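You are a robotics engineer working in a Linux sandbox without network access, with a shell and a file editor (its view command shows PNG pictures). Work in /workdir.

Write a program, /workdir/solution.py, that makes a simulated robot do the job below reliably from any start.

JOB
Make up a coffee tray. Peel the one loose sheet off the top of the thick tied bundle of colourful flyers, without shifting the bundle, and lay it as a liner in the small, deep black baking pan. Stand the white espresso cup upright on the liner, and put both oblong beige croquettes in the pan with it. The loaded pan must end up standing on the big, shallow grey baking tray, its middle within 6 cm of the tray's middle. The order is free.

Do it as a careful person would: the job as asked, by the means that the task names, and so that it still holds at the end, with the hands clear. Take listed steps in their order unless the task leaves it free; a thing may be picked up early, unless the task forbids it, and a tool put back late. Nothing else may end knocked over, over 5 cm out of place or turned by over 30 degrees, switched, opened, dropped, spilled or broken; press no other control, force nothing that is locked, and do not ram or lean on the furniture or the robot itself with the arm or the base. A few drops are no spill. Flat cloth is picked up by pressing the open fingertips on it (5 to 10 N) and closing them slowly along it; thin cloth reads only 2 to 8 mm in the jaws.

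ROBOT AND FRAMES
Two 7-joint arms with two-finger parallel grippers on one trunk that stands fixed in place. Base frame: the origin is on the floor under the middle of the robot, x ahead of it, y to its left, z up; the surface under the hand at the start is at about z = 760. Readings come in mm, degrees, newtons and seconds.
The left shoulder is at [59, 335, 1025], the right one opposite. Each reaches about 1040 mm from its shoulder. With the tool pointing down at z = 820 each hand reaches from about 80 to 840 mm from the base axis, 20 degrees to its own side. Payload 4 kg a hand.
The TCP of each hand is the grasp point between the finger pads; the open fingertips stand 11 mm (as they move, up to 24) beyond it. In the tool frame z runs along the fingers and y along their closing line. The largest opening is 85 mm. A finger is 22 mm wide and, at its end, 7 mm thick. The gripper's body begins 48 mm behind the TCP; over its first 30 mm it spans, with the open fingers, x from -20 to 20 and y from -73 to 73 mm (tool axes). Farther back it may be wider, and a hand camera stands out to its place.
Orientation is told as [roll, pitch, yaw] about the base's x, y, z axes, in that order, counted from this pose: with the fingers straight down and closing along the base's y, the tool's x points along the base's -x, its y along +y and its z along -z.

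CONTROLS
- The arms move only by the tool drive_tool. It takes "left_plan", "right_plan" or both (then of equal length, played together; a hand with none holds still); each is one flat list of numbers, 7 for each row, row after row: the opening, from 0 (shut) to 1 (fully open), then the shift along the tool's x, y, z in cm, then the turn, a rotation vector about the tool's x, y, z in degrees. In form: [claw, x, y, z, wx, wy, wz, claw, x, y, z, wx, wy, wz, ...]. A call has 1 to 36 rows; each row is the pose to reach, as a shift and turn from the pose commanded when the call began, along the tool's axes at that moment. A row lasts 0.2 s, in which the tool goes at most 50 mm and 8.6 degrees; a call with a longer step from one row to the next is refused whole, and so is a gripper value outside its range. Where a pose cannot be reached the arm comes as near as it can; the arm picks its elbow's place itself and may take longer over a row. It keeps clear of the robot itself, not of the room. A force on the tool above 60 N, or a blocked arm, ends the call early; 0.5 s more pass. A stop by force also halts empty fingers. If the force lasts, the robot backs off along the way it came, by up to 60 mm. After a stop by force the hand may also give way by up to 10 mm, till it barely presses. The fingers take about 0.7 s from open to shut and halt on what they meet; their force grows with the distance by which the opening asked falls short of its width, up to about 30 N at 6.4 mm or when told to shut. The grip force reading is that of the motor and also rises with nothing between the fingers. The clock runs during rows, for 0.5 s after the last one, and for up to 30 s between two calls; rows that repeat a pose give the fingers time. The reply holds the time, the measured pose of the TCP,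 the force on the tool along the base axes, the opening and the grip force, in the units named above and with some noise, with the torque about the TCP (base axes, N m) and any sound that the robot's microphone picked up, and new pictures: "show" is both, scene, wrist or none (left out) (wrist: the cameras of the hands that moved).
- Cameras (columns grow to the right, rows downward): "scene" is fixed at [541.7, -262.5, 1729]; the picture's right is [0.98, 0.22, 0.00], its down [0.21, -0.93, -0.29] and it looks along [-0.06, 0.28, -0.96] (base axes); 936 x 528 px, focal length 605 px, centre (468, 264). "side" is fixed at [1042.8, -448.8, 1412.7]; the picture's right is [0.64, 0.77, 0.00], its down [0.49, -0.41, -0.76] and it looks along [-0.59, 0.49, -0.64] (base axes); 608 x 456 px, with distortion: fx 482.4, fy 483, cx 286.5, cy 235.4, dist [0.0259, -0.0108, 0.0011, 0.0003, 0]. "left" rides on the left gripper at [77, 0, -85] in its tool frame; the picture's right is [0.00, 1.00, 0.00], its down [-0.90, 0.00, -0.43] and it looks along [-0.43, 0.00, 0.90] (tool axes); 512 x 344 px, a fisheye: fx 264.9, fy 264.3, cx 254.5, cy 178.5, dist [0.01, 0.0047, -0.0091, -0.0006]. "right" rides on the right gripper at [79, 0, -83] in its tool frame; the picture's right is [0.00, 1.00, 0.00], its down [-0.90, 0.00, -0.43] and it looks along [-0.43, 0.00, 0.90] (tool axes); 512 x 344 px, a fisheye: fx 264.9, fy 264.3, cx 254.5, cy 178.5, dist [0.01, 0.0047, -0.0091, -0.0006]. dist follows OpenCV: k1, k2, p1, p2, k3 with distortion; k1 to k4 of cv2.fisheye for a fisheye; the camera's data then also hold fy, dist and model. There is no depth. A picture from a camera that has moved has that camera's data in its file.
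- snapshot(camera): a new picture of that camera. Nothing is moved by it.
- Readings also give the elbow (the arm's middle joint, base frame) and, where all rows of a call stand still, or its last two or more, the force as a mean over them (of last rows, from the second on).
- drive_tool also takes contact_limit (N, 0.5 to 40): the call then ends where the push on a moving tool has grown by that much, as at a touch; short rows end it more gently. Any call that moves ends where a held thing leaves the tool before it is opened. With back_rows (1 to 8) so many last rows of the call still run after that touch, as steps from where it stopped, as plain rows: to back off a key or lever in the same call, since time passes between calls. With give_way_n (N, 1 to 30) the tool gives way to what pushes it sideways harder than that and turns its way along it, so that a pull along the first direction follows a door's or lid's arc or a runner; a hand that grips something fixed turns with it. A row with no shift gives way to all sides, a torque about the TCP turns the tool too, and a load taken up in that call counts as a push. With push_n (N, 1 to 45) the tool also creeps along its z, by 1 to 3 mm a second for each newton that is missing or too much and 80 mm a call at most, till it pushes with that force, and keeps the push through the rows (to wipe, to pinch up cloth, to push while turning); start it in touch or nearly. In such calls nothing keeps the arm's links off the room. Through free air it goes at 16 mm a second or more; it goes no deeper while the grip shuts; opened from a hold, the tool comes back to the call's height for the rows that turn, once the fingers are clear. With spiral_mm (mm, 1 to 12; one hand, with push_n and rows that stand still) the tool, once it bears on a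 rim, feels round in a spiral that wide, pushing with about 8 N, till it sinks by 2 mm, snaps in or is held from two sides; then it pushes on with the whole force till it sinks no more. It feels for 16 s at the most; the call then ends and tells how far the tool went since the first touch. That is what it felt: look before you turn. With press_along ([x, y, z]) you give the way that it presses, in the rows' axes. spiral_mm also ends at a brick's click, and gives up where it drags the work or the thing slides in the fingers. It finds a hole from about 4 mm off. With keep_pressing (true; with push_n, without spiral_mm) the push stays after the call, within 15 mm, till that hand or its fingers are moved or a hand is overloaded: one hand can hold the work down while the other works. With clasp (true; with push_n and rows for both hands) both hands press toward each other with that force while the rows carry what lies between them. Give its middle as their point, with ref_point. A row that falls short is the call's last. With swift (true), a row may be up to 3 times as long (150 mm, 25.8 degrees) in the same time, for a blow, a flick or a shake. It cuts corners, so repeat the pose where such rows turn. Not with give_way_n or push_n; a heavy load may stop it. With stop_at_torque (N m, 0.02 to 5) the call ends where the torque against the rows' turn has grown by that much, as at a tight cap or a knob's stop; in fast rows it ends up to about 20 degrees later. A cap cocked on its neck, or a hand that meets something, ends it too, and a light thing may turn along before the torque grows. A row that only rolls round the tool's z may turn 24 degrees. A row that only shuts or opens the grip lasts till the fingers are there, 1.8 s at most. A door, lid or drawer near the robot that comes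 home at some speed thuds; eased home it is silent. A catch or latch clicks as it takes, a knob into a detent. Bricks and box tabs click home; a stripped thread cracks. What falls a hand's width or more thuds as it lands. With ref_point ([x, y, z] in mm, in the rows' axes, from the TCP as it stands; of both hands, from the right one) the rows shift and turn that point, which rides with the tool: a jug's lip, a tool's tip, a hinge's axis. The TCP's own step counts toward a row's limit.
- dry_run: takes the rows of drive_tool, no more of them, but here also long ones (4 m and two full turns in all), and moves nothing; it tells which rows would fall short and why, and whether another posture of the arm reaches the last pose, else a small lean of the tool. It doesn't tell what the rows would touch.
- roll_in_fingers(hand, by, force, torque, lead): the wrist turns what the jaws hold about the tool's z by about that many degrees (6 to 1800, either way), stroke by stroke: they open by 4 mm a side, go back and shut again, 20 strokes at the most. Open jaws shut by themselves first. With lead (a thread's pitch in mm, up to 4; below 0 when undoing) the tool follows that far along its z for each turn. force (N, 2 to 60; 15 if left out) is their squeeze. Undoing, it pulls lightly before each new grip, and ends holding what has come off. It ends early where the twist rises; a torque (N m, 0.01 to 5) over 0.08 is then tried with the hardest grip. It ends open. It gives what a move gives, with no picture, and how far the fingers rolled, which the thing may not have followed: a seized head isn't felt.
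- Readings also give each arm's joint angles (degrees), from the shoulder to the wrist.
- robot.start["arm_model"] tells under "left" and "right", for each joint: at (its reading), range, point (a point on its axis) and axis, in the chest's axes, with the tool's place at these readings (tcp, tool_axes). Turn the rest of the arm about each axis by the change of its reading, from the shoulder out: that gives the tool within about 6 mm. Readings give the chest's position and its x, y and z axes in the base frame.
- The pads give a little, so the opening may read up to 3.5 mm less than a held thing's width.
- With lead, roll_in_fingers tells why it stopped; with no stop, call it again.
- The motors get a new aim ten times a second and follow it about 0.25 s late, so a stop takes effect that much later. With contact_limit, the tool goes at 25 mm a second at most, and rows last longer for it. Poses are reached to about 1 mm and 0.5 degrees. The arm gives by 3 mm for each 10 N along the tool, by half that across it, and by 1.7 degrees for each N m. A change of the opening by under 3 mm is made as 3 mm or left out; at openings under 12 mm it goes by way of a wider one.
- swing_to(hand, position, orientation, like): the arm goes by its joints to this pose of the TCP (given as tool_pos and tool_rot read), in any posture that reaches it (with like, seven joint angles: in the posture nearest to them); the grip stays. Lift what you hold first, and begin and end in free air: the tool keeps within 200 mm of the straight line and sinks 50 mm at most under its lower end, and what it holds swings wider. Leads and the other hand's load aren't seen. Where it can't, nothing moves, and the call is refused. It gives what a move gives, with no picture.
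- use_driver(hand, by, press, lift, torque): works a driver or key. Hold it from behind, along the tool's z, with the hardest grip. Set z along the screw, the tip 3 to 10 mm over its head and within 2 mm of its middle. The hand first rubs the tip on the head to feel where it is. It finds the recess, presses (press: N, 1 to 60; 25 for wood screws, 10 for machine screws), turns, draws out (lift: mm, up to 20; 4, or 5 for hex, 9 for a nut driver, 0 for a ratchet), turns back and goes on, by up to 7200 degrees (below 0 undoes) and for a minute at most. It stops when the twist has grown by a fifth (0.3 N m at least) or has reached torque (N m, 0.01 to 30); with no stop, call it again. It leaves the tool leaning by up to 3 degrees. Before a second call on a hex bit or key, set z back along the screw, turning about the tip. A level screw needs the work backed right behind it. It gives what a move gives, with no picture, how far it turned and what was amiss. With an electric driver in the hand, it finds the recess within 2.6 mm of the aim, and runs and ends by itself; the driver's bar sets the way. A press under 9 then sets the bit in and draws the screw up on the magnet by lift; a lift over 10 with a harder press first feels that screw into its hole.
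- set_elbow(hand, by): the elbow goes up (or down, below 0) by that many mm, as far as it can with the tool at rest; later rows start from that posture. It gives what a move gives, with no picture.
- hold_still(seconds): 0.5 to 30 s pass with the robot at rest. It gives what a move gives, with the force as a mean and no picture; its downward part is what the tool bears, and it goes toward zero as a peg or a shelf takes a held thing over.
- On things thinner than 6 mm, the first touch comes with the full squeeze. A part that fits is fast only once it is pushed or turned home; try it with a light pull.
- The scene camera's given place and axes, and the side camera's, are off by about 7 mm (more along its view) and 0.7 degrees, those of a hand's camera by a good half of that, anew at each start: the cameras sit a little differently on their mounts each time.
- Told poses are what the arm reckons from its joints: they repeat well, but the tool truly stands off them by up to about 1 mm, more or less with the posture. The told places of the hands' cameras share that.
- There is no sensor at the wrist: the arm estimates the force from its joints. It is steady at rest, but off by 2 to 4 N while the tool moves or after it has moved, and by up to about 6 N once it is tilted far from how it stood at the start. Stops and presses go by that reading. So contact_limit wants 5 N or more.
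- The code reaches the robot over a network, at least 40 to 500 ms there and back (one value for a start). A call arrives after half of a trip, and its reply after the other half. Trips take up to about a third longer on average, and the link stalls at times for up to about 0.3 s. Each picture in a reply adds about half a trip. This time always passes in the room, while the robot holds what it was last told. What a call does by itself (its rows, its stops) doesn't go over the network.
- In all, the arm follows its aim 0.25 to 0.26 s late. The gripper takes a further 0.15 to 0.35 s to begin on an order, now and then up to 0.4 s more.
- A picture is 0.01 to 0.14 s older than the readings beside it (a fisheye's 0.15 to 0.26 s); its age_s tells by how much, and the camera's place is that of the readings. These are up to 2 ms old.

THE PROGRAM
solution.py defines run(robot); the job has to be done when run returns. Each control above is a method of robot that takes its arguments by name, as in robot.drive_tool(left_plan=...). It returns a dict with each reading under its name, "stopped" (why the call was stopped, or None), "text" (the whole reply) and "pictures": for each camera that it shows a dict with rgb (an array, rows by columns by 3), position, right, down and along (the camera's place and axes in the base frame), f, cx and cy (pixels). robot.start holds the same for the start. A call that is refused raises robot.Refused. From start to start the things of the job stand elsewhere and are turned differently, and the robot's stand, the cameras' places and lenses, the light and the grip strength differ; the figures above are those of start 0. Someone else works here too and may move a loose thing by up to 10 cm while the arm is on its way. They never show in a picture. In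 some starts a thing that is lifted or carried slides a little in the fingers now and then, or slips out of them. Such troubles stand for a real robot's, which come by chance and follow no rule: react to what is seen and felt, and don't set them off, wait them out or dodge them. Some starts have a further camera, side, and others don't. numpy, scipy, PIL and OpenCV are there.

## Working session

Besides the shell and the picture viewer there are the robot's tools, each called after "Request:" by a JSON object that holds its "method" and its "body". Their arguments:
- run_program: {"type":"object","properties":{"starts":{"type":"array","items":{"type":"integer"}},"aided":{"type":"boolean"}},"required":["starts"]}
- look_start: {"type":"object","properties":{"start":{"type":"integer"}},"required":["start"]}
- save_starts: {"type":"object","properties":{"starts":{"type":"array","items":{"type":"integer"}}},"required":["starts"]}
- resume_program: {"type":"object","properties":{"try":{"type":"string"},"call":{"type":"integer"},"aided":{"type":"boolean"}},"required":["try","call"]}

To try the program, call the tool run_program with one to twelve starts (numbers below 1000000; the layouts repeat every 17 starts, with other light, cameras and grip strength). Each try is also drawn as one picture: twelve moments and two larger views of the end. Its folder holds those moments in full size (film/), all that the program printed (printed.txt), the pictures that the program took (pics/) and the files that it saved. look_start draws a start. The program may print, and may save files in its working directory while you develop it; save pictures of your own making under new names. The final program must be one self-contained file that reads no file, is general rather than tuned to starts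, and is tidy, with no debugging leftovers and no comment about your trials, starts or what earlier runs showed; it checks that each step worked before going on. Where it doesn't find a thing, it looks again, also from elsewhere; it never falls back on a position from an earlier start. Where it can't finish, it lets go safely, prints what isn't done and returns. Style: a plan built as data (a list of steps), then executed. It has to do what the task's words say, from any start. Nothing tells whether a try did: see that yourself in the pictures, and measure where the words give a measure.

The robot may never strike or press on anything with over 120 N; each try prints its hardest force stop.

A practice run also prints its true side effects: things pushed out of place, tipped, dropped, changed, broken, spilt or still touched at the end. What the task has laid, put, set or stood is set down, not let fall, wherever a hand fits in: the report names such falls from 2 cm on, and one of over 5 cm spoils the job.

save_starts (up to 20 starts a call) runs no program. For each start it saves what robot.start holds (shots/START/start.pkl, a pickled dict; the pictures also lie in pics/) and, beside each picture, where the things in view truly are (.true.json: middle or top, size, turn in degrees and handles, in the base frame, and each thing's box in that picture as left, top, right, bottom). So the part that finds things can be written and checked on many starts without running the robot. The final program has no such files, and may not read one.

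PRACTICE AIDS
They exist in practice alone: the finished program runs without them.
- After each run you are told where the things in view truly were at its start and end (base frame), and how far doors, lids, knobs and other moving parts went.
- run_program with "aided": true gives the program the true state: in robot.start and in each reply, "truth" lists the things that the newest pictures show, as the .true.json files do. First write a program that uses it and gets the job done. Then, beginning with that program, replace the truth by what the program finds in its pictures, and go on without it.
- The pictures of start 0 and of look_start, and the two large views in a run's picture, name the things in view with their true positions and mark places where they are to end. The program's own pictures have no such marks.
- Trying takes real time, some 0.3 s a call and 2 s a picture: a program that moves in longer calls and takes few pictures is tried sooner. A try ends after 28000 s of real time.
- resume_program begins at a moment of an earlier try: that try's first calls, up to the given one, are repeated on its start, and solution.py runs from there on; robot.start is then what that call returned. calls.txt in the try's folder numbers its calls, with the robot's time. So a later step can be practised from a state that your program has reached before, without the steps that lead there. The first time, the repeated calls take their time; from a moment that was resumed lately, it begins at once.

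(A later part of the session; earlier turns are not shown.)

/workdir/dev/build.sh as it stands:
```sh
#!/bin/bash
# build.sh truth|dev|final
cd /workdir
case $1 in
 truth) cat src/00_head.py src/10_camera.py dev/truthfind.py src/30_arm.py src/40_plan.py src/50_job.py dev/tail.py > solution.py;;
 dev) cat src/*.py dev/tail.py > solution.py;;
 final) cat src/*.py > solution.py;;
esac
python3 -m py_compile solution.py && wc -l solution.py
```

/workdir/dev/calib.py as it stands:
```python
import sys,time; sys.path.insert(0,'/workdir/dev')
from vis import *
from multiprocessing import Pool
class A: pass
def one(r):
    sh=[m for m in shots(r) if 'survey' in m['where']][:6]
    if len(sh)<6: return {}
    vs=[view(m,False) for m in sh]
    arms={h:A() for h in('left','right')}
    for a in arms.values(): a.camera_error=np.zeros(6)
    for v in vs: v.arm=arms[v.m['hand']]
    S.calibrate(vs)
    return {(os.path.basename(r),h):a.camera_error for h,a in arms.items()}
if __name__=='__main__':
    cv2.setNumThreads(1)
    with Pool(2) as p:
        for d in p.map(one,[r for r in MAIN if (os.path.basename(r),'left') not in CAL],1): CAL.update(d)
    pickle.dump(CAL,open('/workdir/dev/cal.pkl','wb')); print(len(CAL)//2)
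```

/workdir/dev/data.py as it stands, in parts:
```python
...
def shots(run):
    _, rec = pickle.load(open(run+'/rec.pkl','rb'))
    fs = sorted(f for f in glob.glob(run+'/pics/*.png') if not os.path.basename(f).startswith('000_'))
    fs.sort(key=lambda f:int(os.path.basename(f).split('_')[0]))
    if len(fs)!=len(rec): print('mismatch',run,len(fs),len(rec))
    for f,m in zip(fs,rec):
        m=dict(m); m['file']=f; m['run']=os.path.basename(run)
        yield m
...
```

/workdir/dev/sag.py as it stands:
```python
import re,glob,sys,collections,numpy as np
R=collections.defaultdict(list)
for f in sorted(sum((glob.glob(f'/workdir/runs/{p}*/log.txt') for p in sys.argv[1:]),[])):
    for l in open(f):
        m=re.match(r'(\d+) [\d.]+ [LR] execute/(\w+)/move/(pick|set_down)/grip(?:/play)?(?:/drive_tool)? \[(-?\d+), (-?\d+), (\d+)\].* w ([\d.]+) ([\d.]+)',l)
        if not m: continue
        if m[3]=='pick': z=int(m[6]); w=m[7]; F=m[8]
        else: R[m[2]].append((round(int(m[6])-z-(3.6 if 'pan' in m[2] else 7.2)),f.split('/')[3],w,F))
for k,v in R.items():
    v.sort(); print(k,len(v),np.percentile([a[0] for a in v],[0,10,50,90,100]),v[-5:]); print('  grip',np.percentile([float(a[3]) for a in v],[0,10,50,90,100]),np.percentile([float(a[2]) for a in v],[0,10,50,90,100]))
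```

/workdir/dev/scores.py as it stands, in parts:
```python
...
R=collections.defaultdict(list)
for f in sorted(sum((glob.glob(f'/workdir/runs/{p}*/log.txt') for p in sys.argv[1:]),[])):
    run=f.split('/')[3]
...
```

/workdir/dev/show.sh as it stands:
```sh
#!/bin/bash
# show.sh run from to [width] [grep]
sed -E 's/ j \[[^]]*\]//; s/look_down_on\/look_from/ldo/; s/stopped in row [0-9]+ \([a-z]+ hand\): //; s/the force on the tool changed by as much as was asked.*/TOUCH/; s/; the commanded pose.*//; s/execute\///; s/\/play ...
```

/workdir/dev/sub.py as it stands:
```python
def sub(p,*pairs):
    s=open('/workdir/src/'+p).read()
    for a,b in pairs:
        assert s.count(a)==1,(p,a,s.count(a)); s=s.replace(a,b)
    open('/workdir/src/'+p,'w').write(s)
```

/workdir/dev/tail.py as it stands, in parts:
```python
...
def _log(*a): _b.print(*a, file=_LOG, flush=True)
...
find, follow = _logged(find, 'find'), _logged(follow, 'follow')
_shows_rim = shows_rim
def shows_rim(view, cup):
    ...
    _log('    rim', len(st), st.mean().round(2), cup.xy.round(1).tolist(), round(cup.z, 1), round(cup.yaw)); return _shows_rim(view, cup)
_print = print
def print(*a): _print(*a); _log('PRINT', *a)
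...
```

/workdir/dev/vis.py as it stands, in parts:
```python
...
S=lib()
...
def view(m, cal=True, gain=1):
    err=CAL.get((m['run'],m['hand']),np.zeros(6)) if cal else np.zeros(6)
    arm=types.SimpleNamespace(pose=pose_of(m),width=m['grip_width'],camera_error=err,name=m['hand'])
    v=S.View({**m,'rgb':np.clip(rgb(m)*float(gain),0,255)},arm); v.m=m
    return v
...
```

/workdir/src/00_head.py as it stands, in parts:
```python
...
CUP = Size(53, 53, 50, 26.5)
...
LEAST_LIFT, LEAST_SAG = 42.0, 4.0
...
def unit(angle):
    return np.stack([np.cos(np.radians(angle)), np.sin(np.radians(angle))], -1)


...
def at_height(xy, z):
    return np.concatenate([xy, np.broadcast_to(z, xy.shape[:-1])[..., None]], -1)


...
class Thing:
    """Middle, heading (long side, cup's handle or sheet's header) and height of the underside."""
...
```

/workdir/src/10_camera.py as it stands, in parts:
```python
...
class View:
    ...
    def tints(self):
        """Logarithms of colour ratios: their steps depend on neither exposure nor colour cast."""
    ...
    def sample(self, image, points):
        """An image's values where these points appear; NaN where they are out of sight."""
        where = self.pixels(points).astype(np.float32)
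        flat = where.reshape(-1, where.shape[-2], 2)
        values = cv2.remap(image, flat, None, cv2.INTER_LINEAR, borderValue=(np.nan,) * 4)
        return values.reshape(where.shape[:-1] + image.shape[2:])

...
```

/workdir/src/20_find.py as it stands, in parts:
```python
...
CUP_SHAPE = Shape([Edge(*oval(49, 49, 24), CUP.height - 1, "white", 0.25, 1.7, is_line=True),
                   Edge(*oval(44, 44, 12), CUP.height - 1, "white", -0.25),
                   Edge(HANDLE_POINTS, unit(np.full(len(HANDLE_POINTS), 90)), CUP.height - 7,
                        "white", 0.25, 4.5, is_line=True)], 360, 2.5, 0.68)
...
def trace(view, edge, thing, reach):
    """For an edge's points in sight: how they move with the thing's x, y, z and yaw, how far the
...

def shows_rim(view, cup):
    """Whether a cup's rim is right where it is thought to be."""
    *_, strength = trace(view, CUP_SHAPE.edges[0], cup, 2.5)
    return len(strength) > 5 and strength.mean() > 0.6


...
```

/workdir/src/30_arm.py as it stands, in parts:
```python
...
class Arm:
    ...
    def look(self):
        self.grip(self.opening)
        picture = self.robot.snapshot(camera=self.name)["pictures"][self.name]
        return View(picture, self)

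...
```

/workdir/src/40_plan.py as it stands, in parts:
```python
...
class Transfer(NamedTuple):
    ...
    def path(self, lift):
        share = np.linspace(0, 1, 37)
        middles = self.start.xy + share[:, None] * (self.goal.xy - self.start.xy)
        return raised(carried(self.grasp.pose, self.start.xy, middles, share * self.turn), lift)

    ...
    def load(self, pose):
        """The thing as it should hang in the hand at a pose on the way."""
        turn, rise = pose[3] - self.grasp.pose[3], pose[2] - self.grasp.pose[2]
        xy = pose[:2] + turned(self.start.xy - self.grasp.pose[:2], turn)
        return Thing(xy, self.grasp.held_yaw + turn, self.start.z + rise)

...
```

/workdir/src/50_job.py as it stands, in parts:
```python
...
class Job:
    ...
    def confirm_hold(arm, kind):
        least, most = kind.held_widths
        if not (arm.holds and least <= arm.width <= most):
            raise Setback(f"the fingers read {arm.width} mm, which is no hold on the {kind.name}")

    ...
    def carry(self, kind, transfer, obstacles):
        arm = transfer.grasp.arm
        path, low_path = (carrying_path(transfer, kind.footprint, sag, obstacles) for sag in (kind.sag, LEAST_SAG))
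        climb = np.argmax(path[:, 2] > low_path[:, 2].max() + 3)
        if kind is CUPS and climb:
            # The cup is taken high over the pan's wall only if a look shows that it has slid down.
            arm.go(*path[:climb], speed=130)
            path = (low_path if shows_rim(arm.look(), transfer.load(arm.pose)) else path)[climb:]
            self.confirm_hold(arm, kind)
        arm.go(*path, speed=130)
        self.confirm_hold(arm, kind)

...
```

View /workdir/dev/s.jpg

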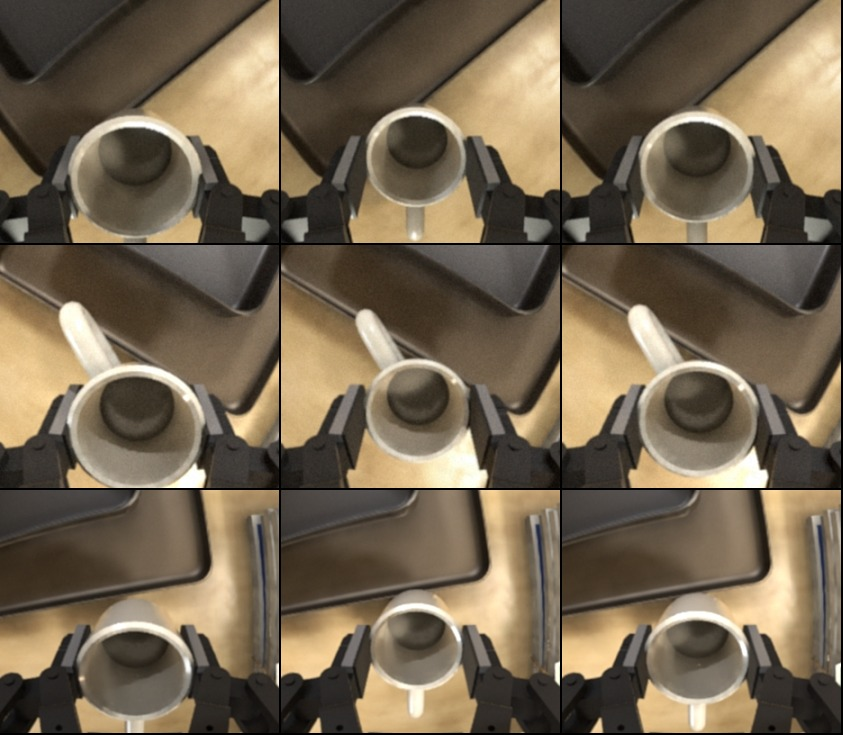

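```bash
cd /workdir; cat > /tmp/e.py <<'EOF'
import sys; sys.path.insert(0,'/workdir/dev')
from sub import sub
sub('20_find.py', ('''def shows_rim(view, cup):
    """Whether a cup's rim is right where it is thought to be."""
    *_, strength = trace(view, CUP_SHAPE.edges[0], cup, 2.5)
    return len(strength) > 5 and strength.mean() > 0.6
''', '''def rim_shows(view, cup):
    """How clearly a cup's rim stands out as a light ring at just this place."""
    rings = cup.xy + np.multiply.outer((20.5, 24.5, 28.5), unit(np.arange(0, 360, 6)))
    inner, rim, outer = view.sample(view.tints["white"], at_height(rings, cup.z + CUP.height))
    return np.nansum(np.tanh((2 * rim - inner - outer) / 0.3)) / max(np.isfinite(inner + outer).sum(), 10)


def sag_of(view, cup):
    """How far a held cup has slid down from where it should hang."""
    return max(range(0, 36, 2), key=lambda sag: rim_shows(view, replace(cup, z=cup.z - sag)))
'''))
EOF
python3 /tmp/e.py; export OMP_NUM_THREADS=1 OPENBLAS_NUM_THREADS=1; python3 dev/calib.py; cat > dev/evalsag.py <<'EOF'
import sys,warnings,re; sys.path.insert(0,'/workdir/dev'); warnings.simplefilter('ignore')
from vis import *
for r in ('032_start125','032_start1058','032_start35'):
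    ms=[m for m in shots('/workdir/runs/'+r) if m['where']=='execute/look']
    rims=re.findall(r'rim \d+ \S+ \[(\S+), (\S+)\] (\S+) (\S+)',open(f'/workdir/runs/{r}/log.txt').read())
    for k,(m,q) in enumerate(zip(ms,rims)):
        x,y,z,yaw=map(float,q); v=view(m); cup=S.Thing(np.array([x,y]),yaw,z)
        sc=[S.rim_shows(v,S.replace(cup,z=z-s)) for s in range(0,36,4)]
        print(r[-4:],(0,27,12)[k//2],S.sag_of(v,cup),[S.sag_of(v,S.replace(cup,xy=cup.xy+2*S.unit(a))) for a in range(0,360,90)],np.round(sc,1))
EOF
python3 dev/evalsag.py
```

```text
94
t125 0 0 [0, 0, 0, 2] [ 0.5  0.3  0.2  0.2  0.1  0.  -0.  -0.  -0.1]
t125 0 0 [0, 0, 0, 4] [ 0.5  0.2  0.3  0.3  0.3  0.1 -0.   0.  -0.1]
t125 27 26 [22, 28, 26, 22] [-0.2 -0.2  0.   0.3  0.1  0.4  1.   0.9  0.3]
t125 27 26 [24, 28, 28, 22] [-0.1 -0.1  0.1  0.4  0.1  0.4  0.9  0.9  0.3]
t125 12 10 [6, 10, 10, 6] [0.4 0.3 0.8 0.7 0.2 0.2 0.2 0.2 0.1]
t125 12 10 [6, 12, 10, 6] [0.4 0.4 1.  0.8 0.2 0.1 0.3 0.3 0.2]
1058 0 0 [0, 0, 2, 0] [0.9 0.2 0.1 0.3 0.4 0.5 0.6 0.7 0.5]
1058 0 0 [24, 0, 2, 0] [0.9 0.3 0.1 0.3 0.5 0.5 0.5 0.6 0.4]
1058 27 26 [22, 24, 32, 28] [0.  0.2 0.3 0.3 0.1 0.3 0.9 0.9 0.3]
1058 27 28 [24, 24, 32, 28] [0.2 0.3 0.4 0.3 0.1 0.4 0.9 0.9 0.3]
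1058 12 14 [6, 10, 16, 12] [0.2 0.4 0.7 0.8 0.3 0.1 0.3 0.4 0.5]
1058 12 12 [6, 10, 16, 12] [0.5 0.4 0.9 0.9 0.2 0.1 0.3 0.4 0.5]
rt35 0 0 [24, 0, 0, 0] [ 0.9 -0.2 -0.3 -0.3 -0.1  0.   0.3  0.5  0.3]
rt35 0 0 [26, 0, 0, 0] [ 1.  -0.1 -0.3 -0.3 -0.1  0.1  0.3  0.4  0.4]
rt35 27 26 [22, 26, 28, 26] [-0.1 -0.3 -0.4 -0.3 -0.3  0.2  1.   0.9  0.1]
rt35 27 26 [24, 26, 28, 24] [-0.2 -0.3 -0.3 -0.2 -0.2  0.1  0.9  1.   0.1]
rt35 12 12 [10, 12, 14, 10] [-0.6  0.   0.2  1.   0.3 -0.4 -0.3 -0.3 -0.1]
rt35 12 12 [10, 12, 14, 12] [-0.6  0.   0.1  1.   0.3 -0.3 -0.2 -0.2 -0.1]
```

```bash
cd /workdir; cat > /tmp/e.py <<'EOF'
import sys,re; sys.path.insert(0,'/workdir/dev')
from sub import sub
sub('50_job.py', ('''            path = (low_path if shows_rim(arm.look(), transfer.load(arm.pose)) else path)[climb:]
            self.confirm_hold(arm, kind)
''', '''            has_slid = sag_of(arm.look(), transfer.load(arm.pose)) > LEAST_SAG
            self.confirm_hold(arm, kind)
            path = (path if has_slid else low_path)[climb:]
'''))
s=open('/workdir/dev/tail.py').read()
a=s.index('_shows_rim = shows_rim'); b=s.index('_print = print')
s=s[:a]+'''_sag_of = sag_of
def sag_of(view, cup):
    sag = _sag_of(view, cup); _log('    sag', sag, round(rim_shows(view, replace(cup, z=cup.z - sag)), 2), cup.xy.round(1).tolist(), round(cup.z, 1)); return sag
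'''+s[b:]
open('/workdir/dev/tail.py','w').write(s)
EOF
python3 /tmp/e.py; dev/build.sh dev
```

```text
1463 solution.py
```

Request:
{"method": "run_program", "body": {"starts": [116,120,43,126,127,128], "aided": false}}

```text
start 116: the program ran to its end; ended at 315 s after 139 calls; force stops 0; side effects: none; picture: runs/033_start116/film.png
truly, at the start (base frame, mm): coupon flyer middle [400.0, -270.0, 816.0], its own corners [[356.0, -375.0, 816.0], [465.0, -364.0, 816.0], [444.0, -165.0, 816.0], [335.0, -176.0, 816.0]], 100% lying open; baking pan middle [452.0, 268.0, 780.0], turned 62.0 degrees; espresso cup middle [372.0, -61.0, 785.0], turned -117.0 degrees; croquette middle [642.0, -345.0, 771.0], turned -23.0 degrees; croquette middle [627.0, -223.0, 773.0], turned -74.0 degrees; baking tray middle [687.0, -1.0, 770.0], turned 0.0 degrees; tied bundle of flyers middle [420.0, -270.0, 788.0], turned 0.0 degrees; flour canister middle [750.0, 350.0, 815.0], turned 90.0 degrees; table rag middle [383.0, 473.0, 764.0], its own corners [[320.0, 536.0, 761.0], [319.0, 529.0, 762.0], [323.0, 530.0, 764.0], [331.0, 534.0, 765.0]], 29% lying open; tortilla press lever middle [646.0, 490.0, 806.0], turned to -0.0 degrees (shut 0.0, open 105.0); tortilla press middle [628.0, 490.0, 795.0], turned 90.0 degrees
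truly, at the end (base frame, mm): coupon flyer middle [661.0, -3.0, 771.0], its own corners [[567.0, 52.0, 790.0], [567.0, -58.0, 789.0], [761.0, -58.0, 768.0], [761.0, 52.0, 768.0]], 100% lying open; baking pan middle [664.0, -1.0, 784.0], turned 90.0 degrees; espresso cup middle [684.0, -19.0, 793.0], turned -120.0 degrees; croquette middle [614.0, -43.0, 779.0], turned 13.0 degrees; croquette middle [622.0, 29.0, 781.0], turned -56.0 degrees; baking tray middle [687.0, -1.0, 770.0], turned 0.0 degrees; table rag middle [383.0, 473.0, 764.0], its own corners [[320.0, 536.0, 761.0], [319.0, 529.0, 762.0], [323.0, 530.0, 764.0], [331.0, 534.0, 765.0]], 29% lying open; tied bundle of flyers middle [420.0, -270.0, 788.0], turned 0.0 degrees; tortilla press lever middle [646.0, 490.0, 806.0], turned to -0.0 degrees (shut 0.0, open 105.0); tortilla press middle [628.0, 490.0, 795.0], turned 90.0 degrees; kitchen scale middle [630.0, -490.0, 769.0], turned 90.0 degrees; kitchen scale tare button middle [716.0, -435.0, 779.0], slid to -0.0 (shut 0.0, open 2.0); corn mill crank middle [649.0, 770.0, 850.0], turned to -0.0 degrees (shut 0.0, open 360.0); flour canister middle [750.0, 350.0, 815.0], turned 90.0 degrees
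truly, parts that move: tortilla press lever turns from 0 (shut) to 105 (open) degrees: -0 at the start, -0 to -0 on the way, -0 at the end; corn mill crank turns from 0 (shut) to 360 (open) degrees: -0 at the start, -0 to -0 on the way, -0 at the end; kitchen scale tare button slides from 0 (shut) to 2 (open) mm: -0 at the start, -0 to -0 on the way, -0 at the end; citrus press lever turns from 0 (shut) to 105 (open) degrees: -0 at the start, -0 to -0 on the way, -0 at the end

start 120: the program ran to its end; ended at 312 s after 142 calls; force stops 0; side effects: none; picture: runs/033_start120/film.png
truly, at the start (base frame, mm): coupon flyer middle [450.0, -220.0, 816.0], its own corners [[406.0, -325.0, 816.0], [515.0, -314.0, 816.0], [494.0, -115.0, 816.0], [385.0, -126.0, 816.0]], 100% lying open; baking pan middle [444.0, 181.0, 780.0], turned -175.0 degrees; espresso cup middle [460.0, -29.0, 785.0], turned 171.0 degrees; croquette middle [662.0, -226.0, 771.0], turned 119.0 degrees; croquette middle [743.0, -150.0, 773.0], turned 5.0 degrees; baking tray middle [737.0, 50.0, 770.0], turned 0.0 degrees; tied bundle of flyers middle [470.0, -220.0, 788.0], turned 0.0 degrees; kitchen scale middle [680.0, -440.0, 769.0], turned 90.0 degrees; kitchen scale tare button middle [766.0, -385.0, 779.0], slid to -0.0 (shut 0.0, open 2.0); oil dish middle [830.0, -350.0, 778.0], turned -90.0 degrees
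truly, at the end (base frame, mm): coupon flyer middle [717.0, 47.0, 771.0], its own corners [[622.0, 102.0, 789.0], [622.0, -8.0, 787.0], [816.0, -7.0, 768.0], [816.0, 103.0, 768.0]], 100% lying open; baking pan middle [719.0, 48.0, 784.0], turned 90.0 degrees; espresso cup middle [758.0, 47.0, 793.0], turned 164.0 degrees; croquette middle [677.0, 17.0, 779.0], turned 90.0 degrees; croquette middle [681.0, 81.0, 780.0], turned 14.0 degrees; baking tray middle [737.0, 50.0, 770.0], turned 0.0 degrees; table rag middle [433.0, 523.0, 764.0], its own corners [[370.0, 586.0, 761.0], [369.0, 579.0, 762.0], [373.0, 580.0, 764.0], [381.0, 584.0, 765.0]], 29% lying open; tied bundle of flyers middle [470.0, -220.0, 788.0], turned 0.0 degrees; tortilla press lever middle [696.0, 540.0, 806.0], turned to -0.0 degrees (shut 0.0, open 105.0); tortilla press middle [678.0, 540.0, 795.0], turned 90.0 degrees; kitchen scale middle [680.0, -440.0, 769.0], turned 90.0 degrees
truly, parts that move: kitchen scale tare button slides from 0 (shut) to 2 (open) mm: -0 at the start, -0 to -0 on the way, -0 at the end; tortilla press lever turns from 0 (shut) to 105 (open) degrees: -0 at the start, -0 to -0 on the way, -0 at the end; citrus press lever turns from 0 (shut) to 105 (open) degrees: -0 at the start, -0 to -0 on the way, -0 at the end

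start 43: the program ran to its end; ended at 308 s after 141 calls; force stops 0; side effects: none; picture: runs/033_start43/film.png
truly, at the start (base frame, mm): coupon flyer middle [450.0, -220.0, 816.0], its own corners [[406.0, -325.0, 816.0], [515.0, -314.0, 816.0], [494.0, -115.0, 816.0], [385.0, -126.0, 816.0]], 100% lying open; baking pan middle [460.0, 240.0, 780.0], turned 0.0 degrees; espresso cup middle [460.0, 70.0, 785.0], turned 88.0 degrees; croquette middle [703.0, -307.0, 771.0], turned -52.0 degrees; croquette middle [764.0, -148.0, 773.0], turned -116.0 degrees; baking tray middle [707.0, 106.0, 770.0], turned 87.0 degrees; tied bundle of flyers middle [470.0, -220.0, 788.0], turned 0.0 degrees; table rag middle [433.0, 523.0, 764.0], its own corners [[370.0, 586.0, 761.0], [369.0, 579.0, 762.0], [373.0, 579.0, 764.0], [381.0, 584.0, 765.0]], 29% lying open; kitchen scale middle [680.0, -440.0, 769.0], turned 90.0 degrees; kitchen scale tare button middle [766.0, -385.0, 779.0], slid to -0.0 (shut 0.0, open 2.0); oil dish middle [830.0, -350.0, 778.0], turned -90.0 degrees; tortilla press lever middle [696.0, 540.0, 806.0], turned to -0.0 degrees (shut 0.0, open 105.0)
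truly, at the end (base frame, mm): coupon flyer middle [691.0, 102.0, 770.0], its own corners [[600.0, 159.0, 790.0], [596.0, 49.0, 788.0], [790.0, 45.0, 768.0], [792.0, 155.0, 768.0]], 100% lying open; baking pan middle [695.0, 104.0, 784.0], turned 88.0 degrees; espresso cup middle [716.0, 112.0, 793.0], turned 149.0 degrees; croquette middle [654.0, 63.0, 779.0], turned -35.0 degrees; croquette middle [634.0, 138.0, 780.0], turned -124.0 degrees; baking tray middle [707.0, 106.0, 770.0], turned 87.0 degrees; table rag middle [433.0, 523.0, 764.0], its own corners [[370.0, 586.0, 761.0], [369.0, 579.0, 762.0], [373.0, 579.0, 764.0], [381.0, 584.0, 765.0]], 29% lying open; tied bundle of flyers middle [470.0, -220.0, 788.0], turned 0.0 degrees; tortilla press lever middle [696.0, 540.0, 806.0], turned to -0.0 degrees (shut 0.0, open 105.0); tortilla press middle [678.0, 540.0, 795.0], turned 90.0 degrees; kitchen scale middle [680.0, -440.0, 769.0], turned 90.0 degrees
truly, parts that move: kitchen scale tare button slides from 0 (shut) to 2 (open) mm: -0 at the start, -0 to -0 on the way, -0 at the end; tortilla press lever turns from 0 (shut) to 105 (open) degrees: -0 at the start, -0 to -0 on the way, -0 at the end; citrus press lever turns from 0 (shut) to 105 (open) degrees: -0 at the start, -0 to -0 on the way, -0 at the end

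start 126: the program ran to its end; ended at 292 s after 141 calls; force stops 0; side effects: none; picture: runs/033_start126/film.png
truly, at the start (base frame, mm): coupon flyer middle [450.0, -220.0, 816.0], its own corners [[406.0, -325.0, 816.0], [515.0, -314.0, 816.0], [494.0, -115.0, 816.0], [385.0, -126.0, 816.0]], 100% lying open; baking pan middle [563.0, 282.0, 780.0], turned -91.0 degrees; espresso cup middle [446.0, 12.0, 785.0], turned -28.0 degrees; croquette middle [680.0, -177.0, 771.0], turned 139.0 degrees; croquette middle [746.0, -151.0, 773.0], turned 83.0 degrees; baking tray middle [737.0, 50.0, 770.0], turned 0.0 degrees; tied bundle of flyers middle [470.0, -220.0, 788.0], turned 0.0 degrees; table rag middle [433.0, 523.0, 764.0], its own corners [[370.0, 586.0, 761.0], [369.0, 579.0, 762.0], [373.0, 580.0, 764.0], [381.0, 584.0, 765.0]], 29% lying open; flour canister middle [800.0, 400.0, 815.0], turned 90.0 degrees
truly, at the end (base frame, mm): coupon flyer middle [716.0, 47.0, 772.0], its own corners [[621.0, 102.0, 792.0], [621.0, -8.0, 791.0], [815.0, -8.0, 768.0], [815.0, 102.0, 768.0]], 100% lying open; baking pan middle [718.0, 49.0, 784.0], turned -90.0 degrees; espresso cup middle [767.0, 31.0, 793.0], turned -67.0 degrees; croquette middle [675.0, 19.0, 779.0], turned 147.0 degrees; croquette middle [692.0, 78.0, 781.0], turned 31.0 degrees; baking tray middle [737.0, 50.0, 770.0], turned 0.0 degrees; table rag middle [433.0, 523.0, 764.0], its own corners [[370.0, 586.0, 761.0], [369.0, 579.0, 762.0], [373.0, 580.0, 764.0], [381.0, 584.0, 765.0]], 29% lying open; tied bundle of flyers middle [470.0, -220.0, 788.0], turned 0.0 degrees; tortilla press lever middle [696.0, 540.0, 806.0], turned to -0.0 degrees (shut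 0.0, open 105.0); tortilla press middle [678.0, 540.0, 795.0], turned 90.0 degrees; kitchen scale middle [680.0, -440.0, 769.0], turned 90.0 degrees
truly, parts that move: tortilla press lever turns from 0 (shut) to 105 (open) degrees: -0 at the start, -0 to -0 on the way, -0 at the end; kitchen scale tare button slides from 0 (shut) to 2 (open) mm: -0 at the start, -0 to -0 on the way, -0 at the end; citrus press lever turns from 0 (shut) to 105 (open) degrees: -0 at the start, -0 to -0 on the way, -0 at the end

start 127: the program ran to its end; ended at 309 s after 142 calls; force stops 0; side effects: none; picture: runs/033_start127/film.png
truly, at the start (base frame, mm): coupon flyer middle [450.0, -220.0, 816.0], its own corners [[406.0, -325.0, 816.0], [515.0, -314.0, 816.0], [494.0, -115.0, 816.0], [385.0, -126.0, 816.0]], 100% lying open; baking pan middle [431.0, 208.0, 780.0], turned 91.0 degrees; espresso cup middle [494.0, -3.0, 785.0], turned 175.0 degrees; croquette middle [772.0, -228.0, 771.0], turned 66.0 degrees; croquette middle [703.0, -139.0, 773.0], turned -43.0 degrees; baking tray middle [737.0, 49.0, 770.0], turned 0.0 degrees; tied bundle of flyers middle [470.0, -220.0, 788.0], turned 0.0 degrees; table rag middle [433.0, 523.0, 764.0], its own corners [[370.0, 586.0, 761.0], [369.0, 579.0, 762.0], [373.0, 579.0, 764.0], [381.0, 584.0, 765.0]], 29% lying open; tortilla press lever middle [696.0, 540.0, 806.0], turned to -0.0 degrees (shut 0.0, open 105.0); tortilla press middle [678.0, 540.0, 795.0], turned 90.0 degrees; flour canister middle [800.0, 400.0, 815.0], turned 90.0 degrees
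truly, at the end (base frame, mm): coupon flyer middle [717.0, 51.0, 771.0], its own corners [[622.0, 106.0, 788.0], [622.0, -4.0, 789.0], [816.0, -5.0, 768.0], [816.0, 105.0, 768.0]], 100% lying open; baking pan middle [719.0, 50.0, 784.0], turned 90.0 degrees; espresso cup middle [732.0, 54.0, 793.0], turned 165.0 degrees; croquette middle [669.0, 101.0, 779.0], turned 1.0 degrees; croquette middle [681.0, 15.0, 780.0], turned 31.0 degrees; baking tray middle [737.0, 49.0, 770.0], turned 0.0 degrees; table rag middle [433.0, 523.0, 764.0], its own corners [[370.0, 586.0, 761.0], [369.0, 579.0, 762.0], [373.0, 579.0, 764.0], [381.0, 584.0, 765.0]], 29% lying open; tied bundle of flyers middle [470.0, -220.0, 788.0], turned 0.0 degrees; tortilla press lever middle [696.0, 540.0, 806.0], turned to -0.0 degrees (shut 0.0, open 105.0); tortilla press middle [678.0, 540.0, 795.0], turned 90.0 degrees; kitchen scale middle [680.0, -440.0, 769.0], turned 90.0 degrees
truly, parts that move: tortilla press lever turns from 0 (shut) to 105 (open) degrees: -0 at the start, -0 to -0 on the way, -0 at the end; kitchen scale tare button slides from 0 (shut) to 2 (open) mm: -0 at the start, -0 to -0 on the way, -0 at the end; citrus press lever turns from 0 (shut) to 105 (open) degrees: -0 at the start, -0 to -0 on the way, -0 at the end

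start 128: the program ran to its end; ended at 304 s after 156 calls; force stops 0; side effects: none; picture: runs/033_start128/film.png
truly, at the start (base frame, mm): coupon flyer middle [450.0, -220.0, 816.0], its own corners [[406.0, -325.0, 816.0], [515.0, -314.0, 816.0], [494.0, -115.0, 816.0], [385.0, -126.0, 816.0]], 100% lying open; baking pan middle [460.0, 240.0, 780.0], turned 0.0 degrees; espresso cup middle [460.0, 70.0, 785.0], turned 88.0 degrees; croquette middle [703.0, -307.0, 771.0], turned -52.0 degrees; croquette middle [764.0, -148.0, 773.0], turned -116.0 degrees; baking tray middle [707.0, 106.0, 770.0], turned 87.0 degrees; tied bundle of flyers middle [470.0, -220.0, 788.0], turned 0.0 degrees; table rag middle [433.0, 523.0, 764.0], its own corners [[370.0, 586.0, 761.0], [369.0, 579.0, 762.0], [373.0, 579.0, 764.0], [381.0, 584.0, 765.0]], 29% lying open; tortilla press lever middle [696.0, 540.0, 806.0], turned to -0.0 degrees (shut 0.0, open 105.0); tortilla press middle [678.0, 540.0, 795.0], turned 90.0 degrees; flour canister middle [800.0, 400.0, 815.0], turned 90.0 degrees; kitchen scale middle [680.0, -440.0, 769.0], turned 90.0 degrees; kitchen scale tare button middle [766.0, -385.0, 779.0], slid to -0.0 (shut 0.0, open 2.0); oil dish middle [830.0, -350.0, 778.0], turned -90.0 degrees
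truly, at the end (base frame, mm): coupon flyer middle [694.0, 105.0, 771.0], its own corners [[602.0, 164.0, 790.0], [597.0, 54.0, 790.0], [790.0, 46.0, 768.0], [795.0, 155.0, 768.0]], 100% lying open; baking pan middle [696.0, 106.0, 784.0], turned 88.0 degrees; espresso cup middle [725.0, 120.0, 793.0], turned 118.0 degrees; croquette middle [657.0, 77.0, 779.0], turned -22.0 degrees; croquette middle [657.0, 137.0, 781.0], turned -136.0 degrees; baking tray middle [707.0, 106.0, 770.0], turned 87.0 degrees; table rag middle [433.0, 523.0, 764.0], its own corners [[370.0, 586.0, 761.0], [369.0, 579.0, 762.0], [373.0, 579.0, 764.0], [381.0, 584.0, 765.0]], 29% lying open; tied bundle of flyers middle [470.0, -220.0, 788.0], turned 0.0 degrees; tortilla press lever middle [696.0, 540.0, 806.0], turned to -0.0 degrees (shut 0.0, open 105.0); tortilla press middle [678.0, 540.0, 795.0], turned 90.0 degrees; kitchen scale middle [680.0, -440.0, 769.0], turned 90.0 degrees
truly, parts that move: tortilla press lever turns from 0 (shut) to 105 (open) degrees: -0 at the start, -0 to -0 on the way, -0 at the end; kitchen scale tare button slides from 0 (shut) to 2 (open) mm: -0 at the start, -0 to -0 on the way, -0 at the end; citrus press lever turns from 0 (shut) to 105 (open) degrees: -0 at the start, -0 to -0 on the way, -0 at the end
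```

```bash
cd /workdir; grep -H "^    sag" runs/033_*/log.txt | cut -c6-; python3 dev/sag.py 033 | grep -A1 stand_cup; dev/show.sh 033_start116 0 400 150 | grep -A7 "CUP/move/pick/grip"
```

```text
033_start116/log.txt:    sag 0 1.0 [492.5, -30.0] 813.9
033_start120/log.txt:    sag 30 0.47 [549.4, -13.0] 814.0
033_start126/log.txt:    sag 0 0.52 [520.5, 29.7] 813.1
033_start127/log.txt:    sag 0 0.99 [546.4, 2.4] 813.3
033_start128/log.txt:    sag 34 0.24 [519.4, 61.5] 811.0
033_start43/log.txt:    sag 0 1.0 [519.5, 62.3] 811.0
stand_cup 6 [ 0.   0.5  1.  15.  29. ] [(1, '033_start116', '52.8', '25.6'), (1, '033_start127', '52.0', '29.2'), (1, '033_start128', '52.0', '31.5'), (1, '033_start43', '52.0', '21.4'), (29, '033_start120', '51.8', '35.3')]
  grip [21.4  23.5  30.35 37.4  39.5 ] [51.8  51.9  52.   53.05 53.3 ]
84 202.6 R CUP/move/pick/grip [380, -46, 796] [0, 4, -148] F [1.0, 0.4, 0.8] w 52.8 25.6  
85 205.5 R CUP/move/carry/go [492, -30, 850] [0, 4, -148] F [1.5, -0.2, 0.0] w 52.8 26.1  
87 PIC right CUP/move/carry/look
    sag 0 1.0 [492.5, -30.0] 813.9
88 210.4 R CUP/move/carry/go [692, -3, 838] [0, 4, -150] F [1.8, 0.0, -1.5] w 52.8 25.6  
89 213.6 R CUP/move/set_down/touch_down/feel_to [693, -3, 804] [0, 4, -150] F [0.8, 0.4, 6.8] w 52.8 26.2 TOUCH
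90 215.2 R CUP/move/set_down/grip [693, -3, 804] [0, 4, -150] F [2.3, 0.7, 1.1] w 67.7 0.0  
91 217.6 R CUP/move/set_down/go [692, -3, 909] [0, 4, -150] F [0.9, -0.1, 0.3] w 67.7 0.1  
```

```bash
cd /workdir; ls; ls src dev; wc -l src/*; cat dev/build.sh
```

```text
__pycache__
dev
pics
runs
shots
solution.py
src
start0
dev:
beige.py
brief.sh
build.sh
cal.pkl
calib.py
clut0.py
clut1.py
cuponly.py
data.py
evalcro.py
evalfind.py
evalnear.py
evalsag.py
exp.sh
expo.py
expo2.py
inject.py
inject.sh
lib0.py
lib1.py
lookmap.py
m0.png
m12.png
m16.png
m4.png
m8.png
mont.py
offline.py
old
plancheck.py
s.jpg
sag.py
scores.py
sheet.py
show.sh
showfit.py
sub.py
tail.py
truth.py
truthfind.py
vis.py

src:
00_head.py
10_camera.py
20_find.py
30_arm.py
40_plan.py
45_scene.py
50_job.py
  164 src/00_head.py
  142 src/10_camera.py
  224 src/20_find.py
  191 src/30_arm.py
  259 src/40_plan.py
  116 src/45_scene.py
  303 src/50_job.py
 1399 total
#!/bin/bash
# build.sh truth|dev|final
cd /workdir
case $1 in
 truth) cat src/00_head.py src/10_camera.py dev/truthfind.py src/30_arm.py src/40_plan.py src/50_job.py dev/tail.py > solution.py;;
 dev) cat src/*.py dev/tail.py > solution.py;;
 final) cat src/*.py > solution.py;;
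esac
python3 -m py_compile solution.py && wc -l solution.py
```

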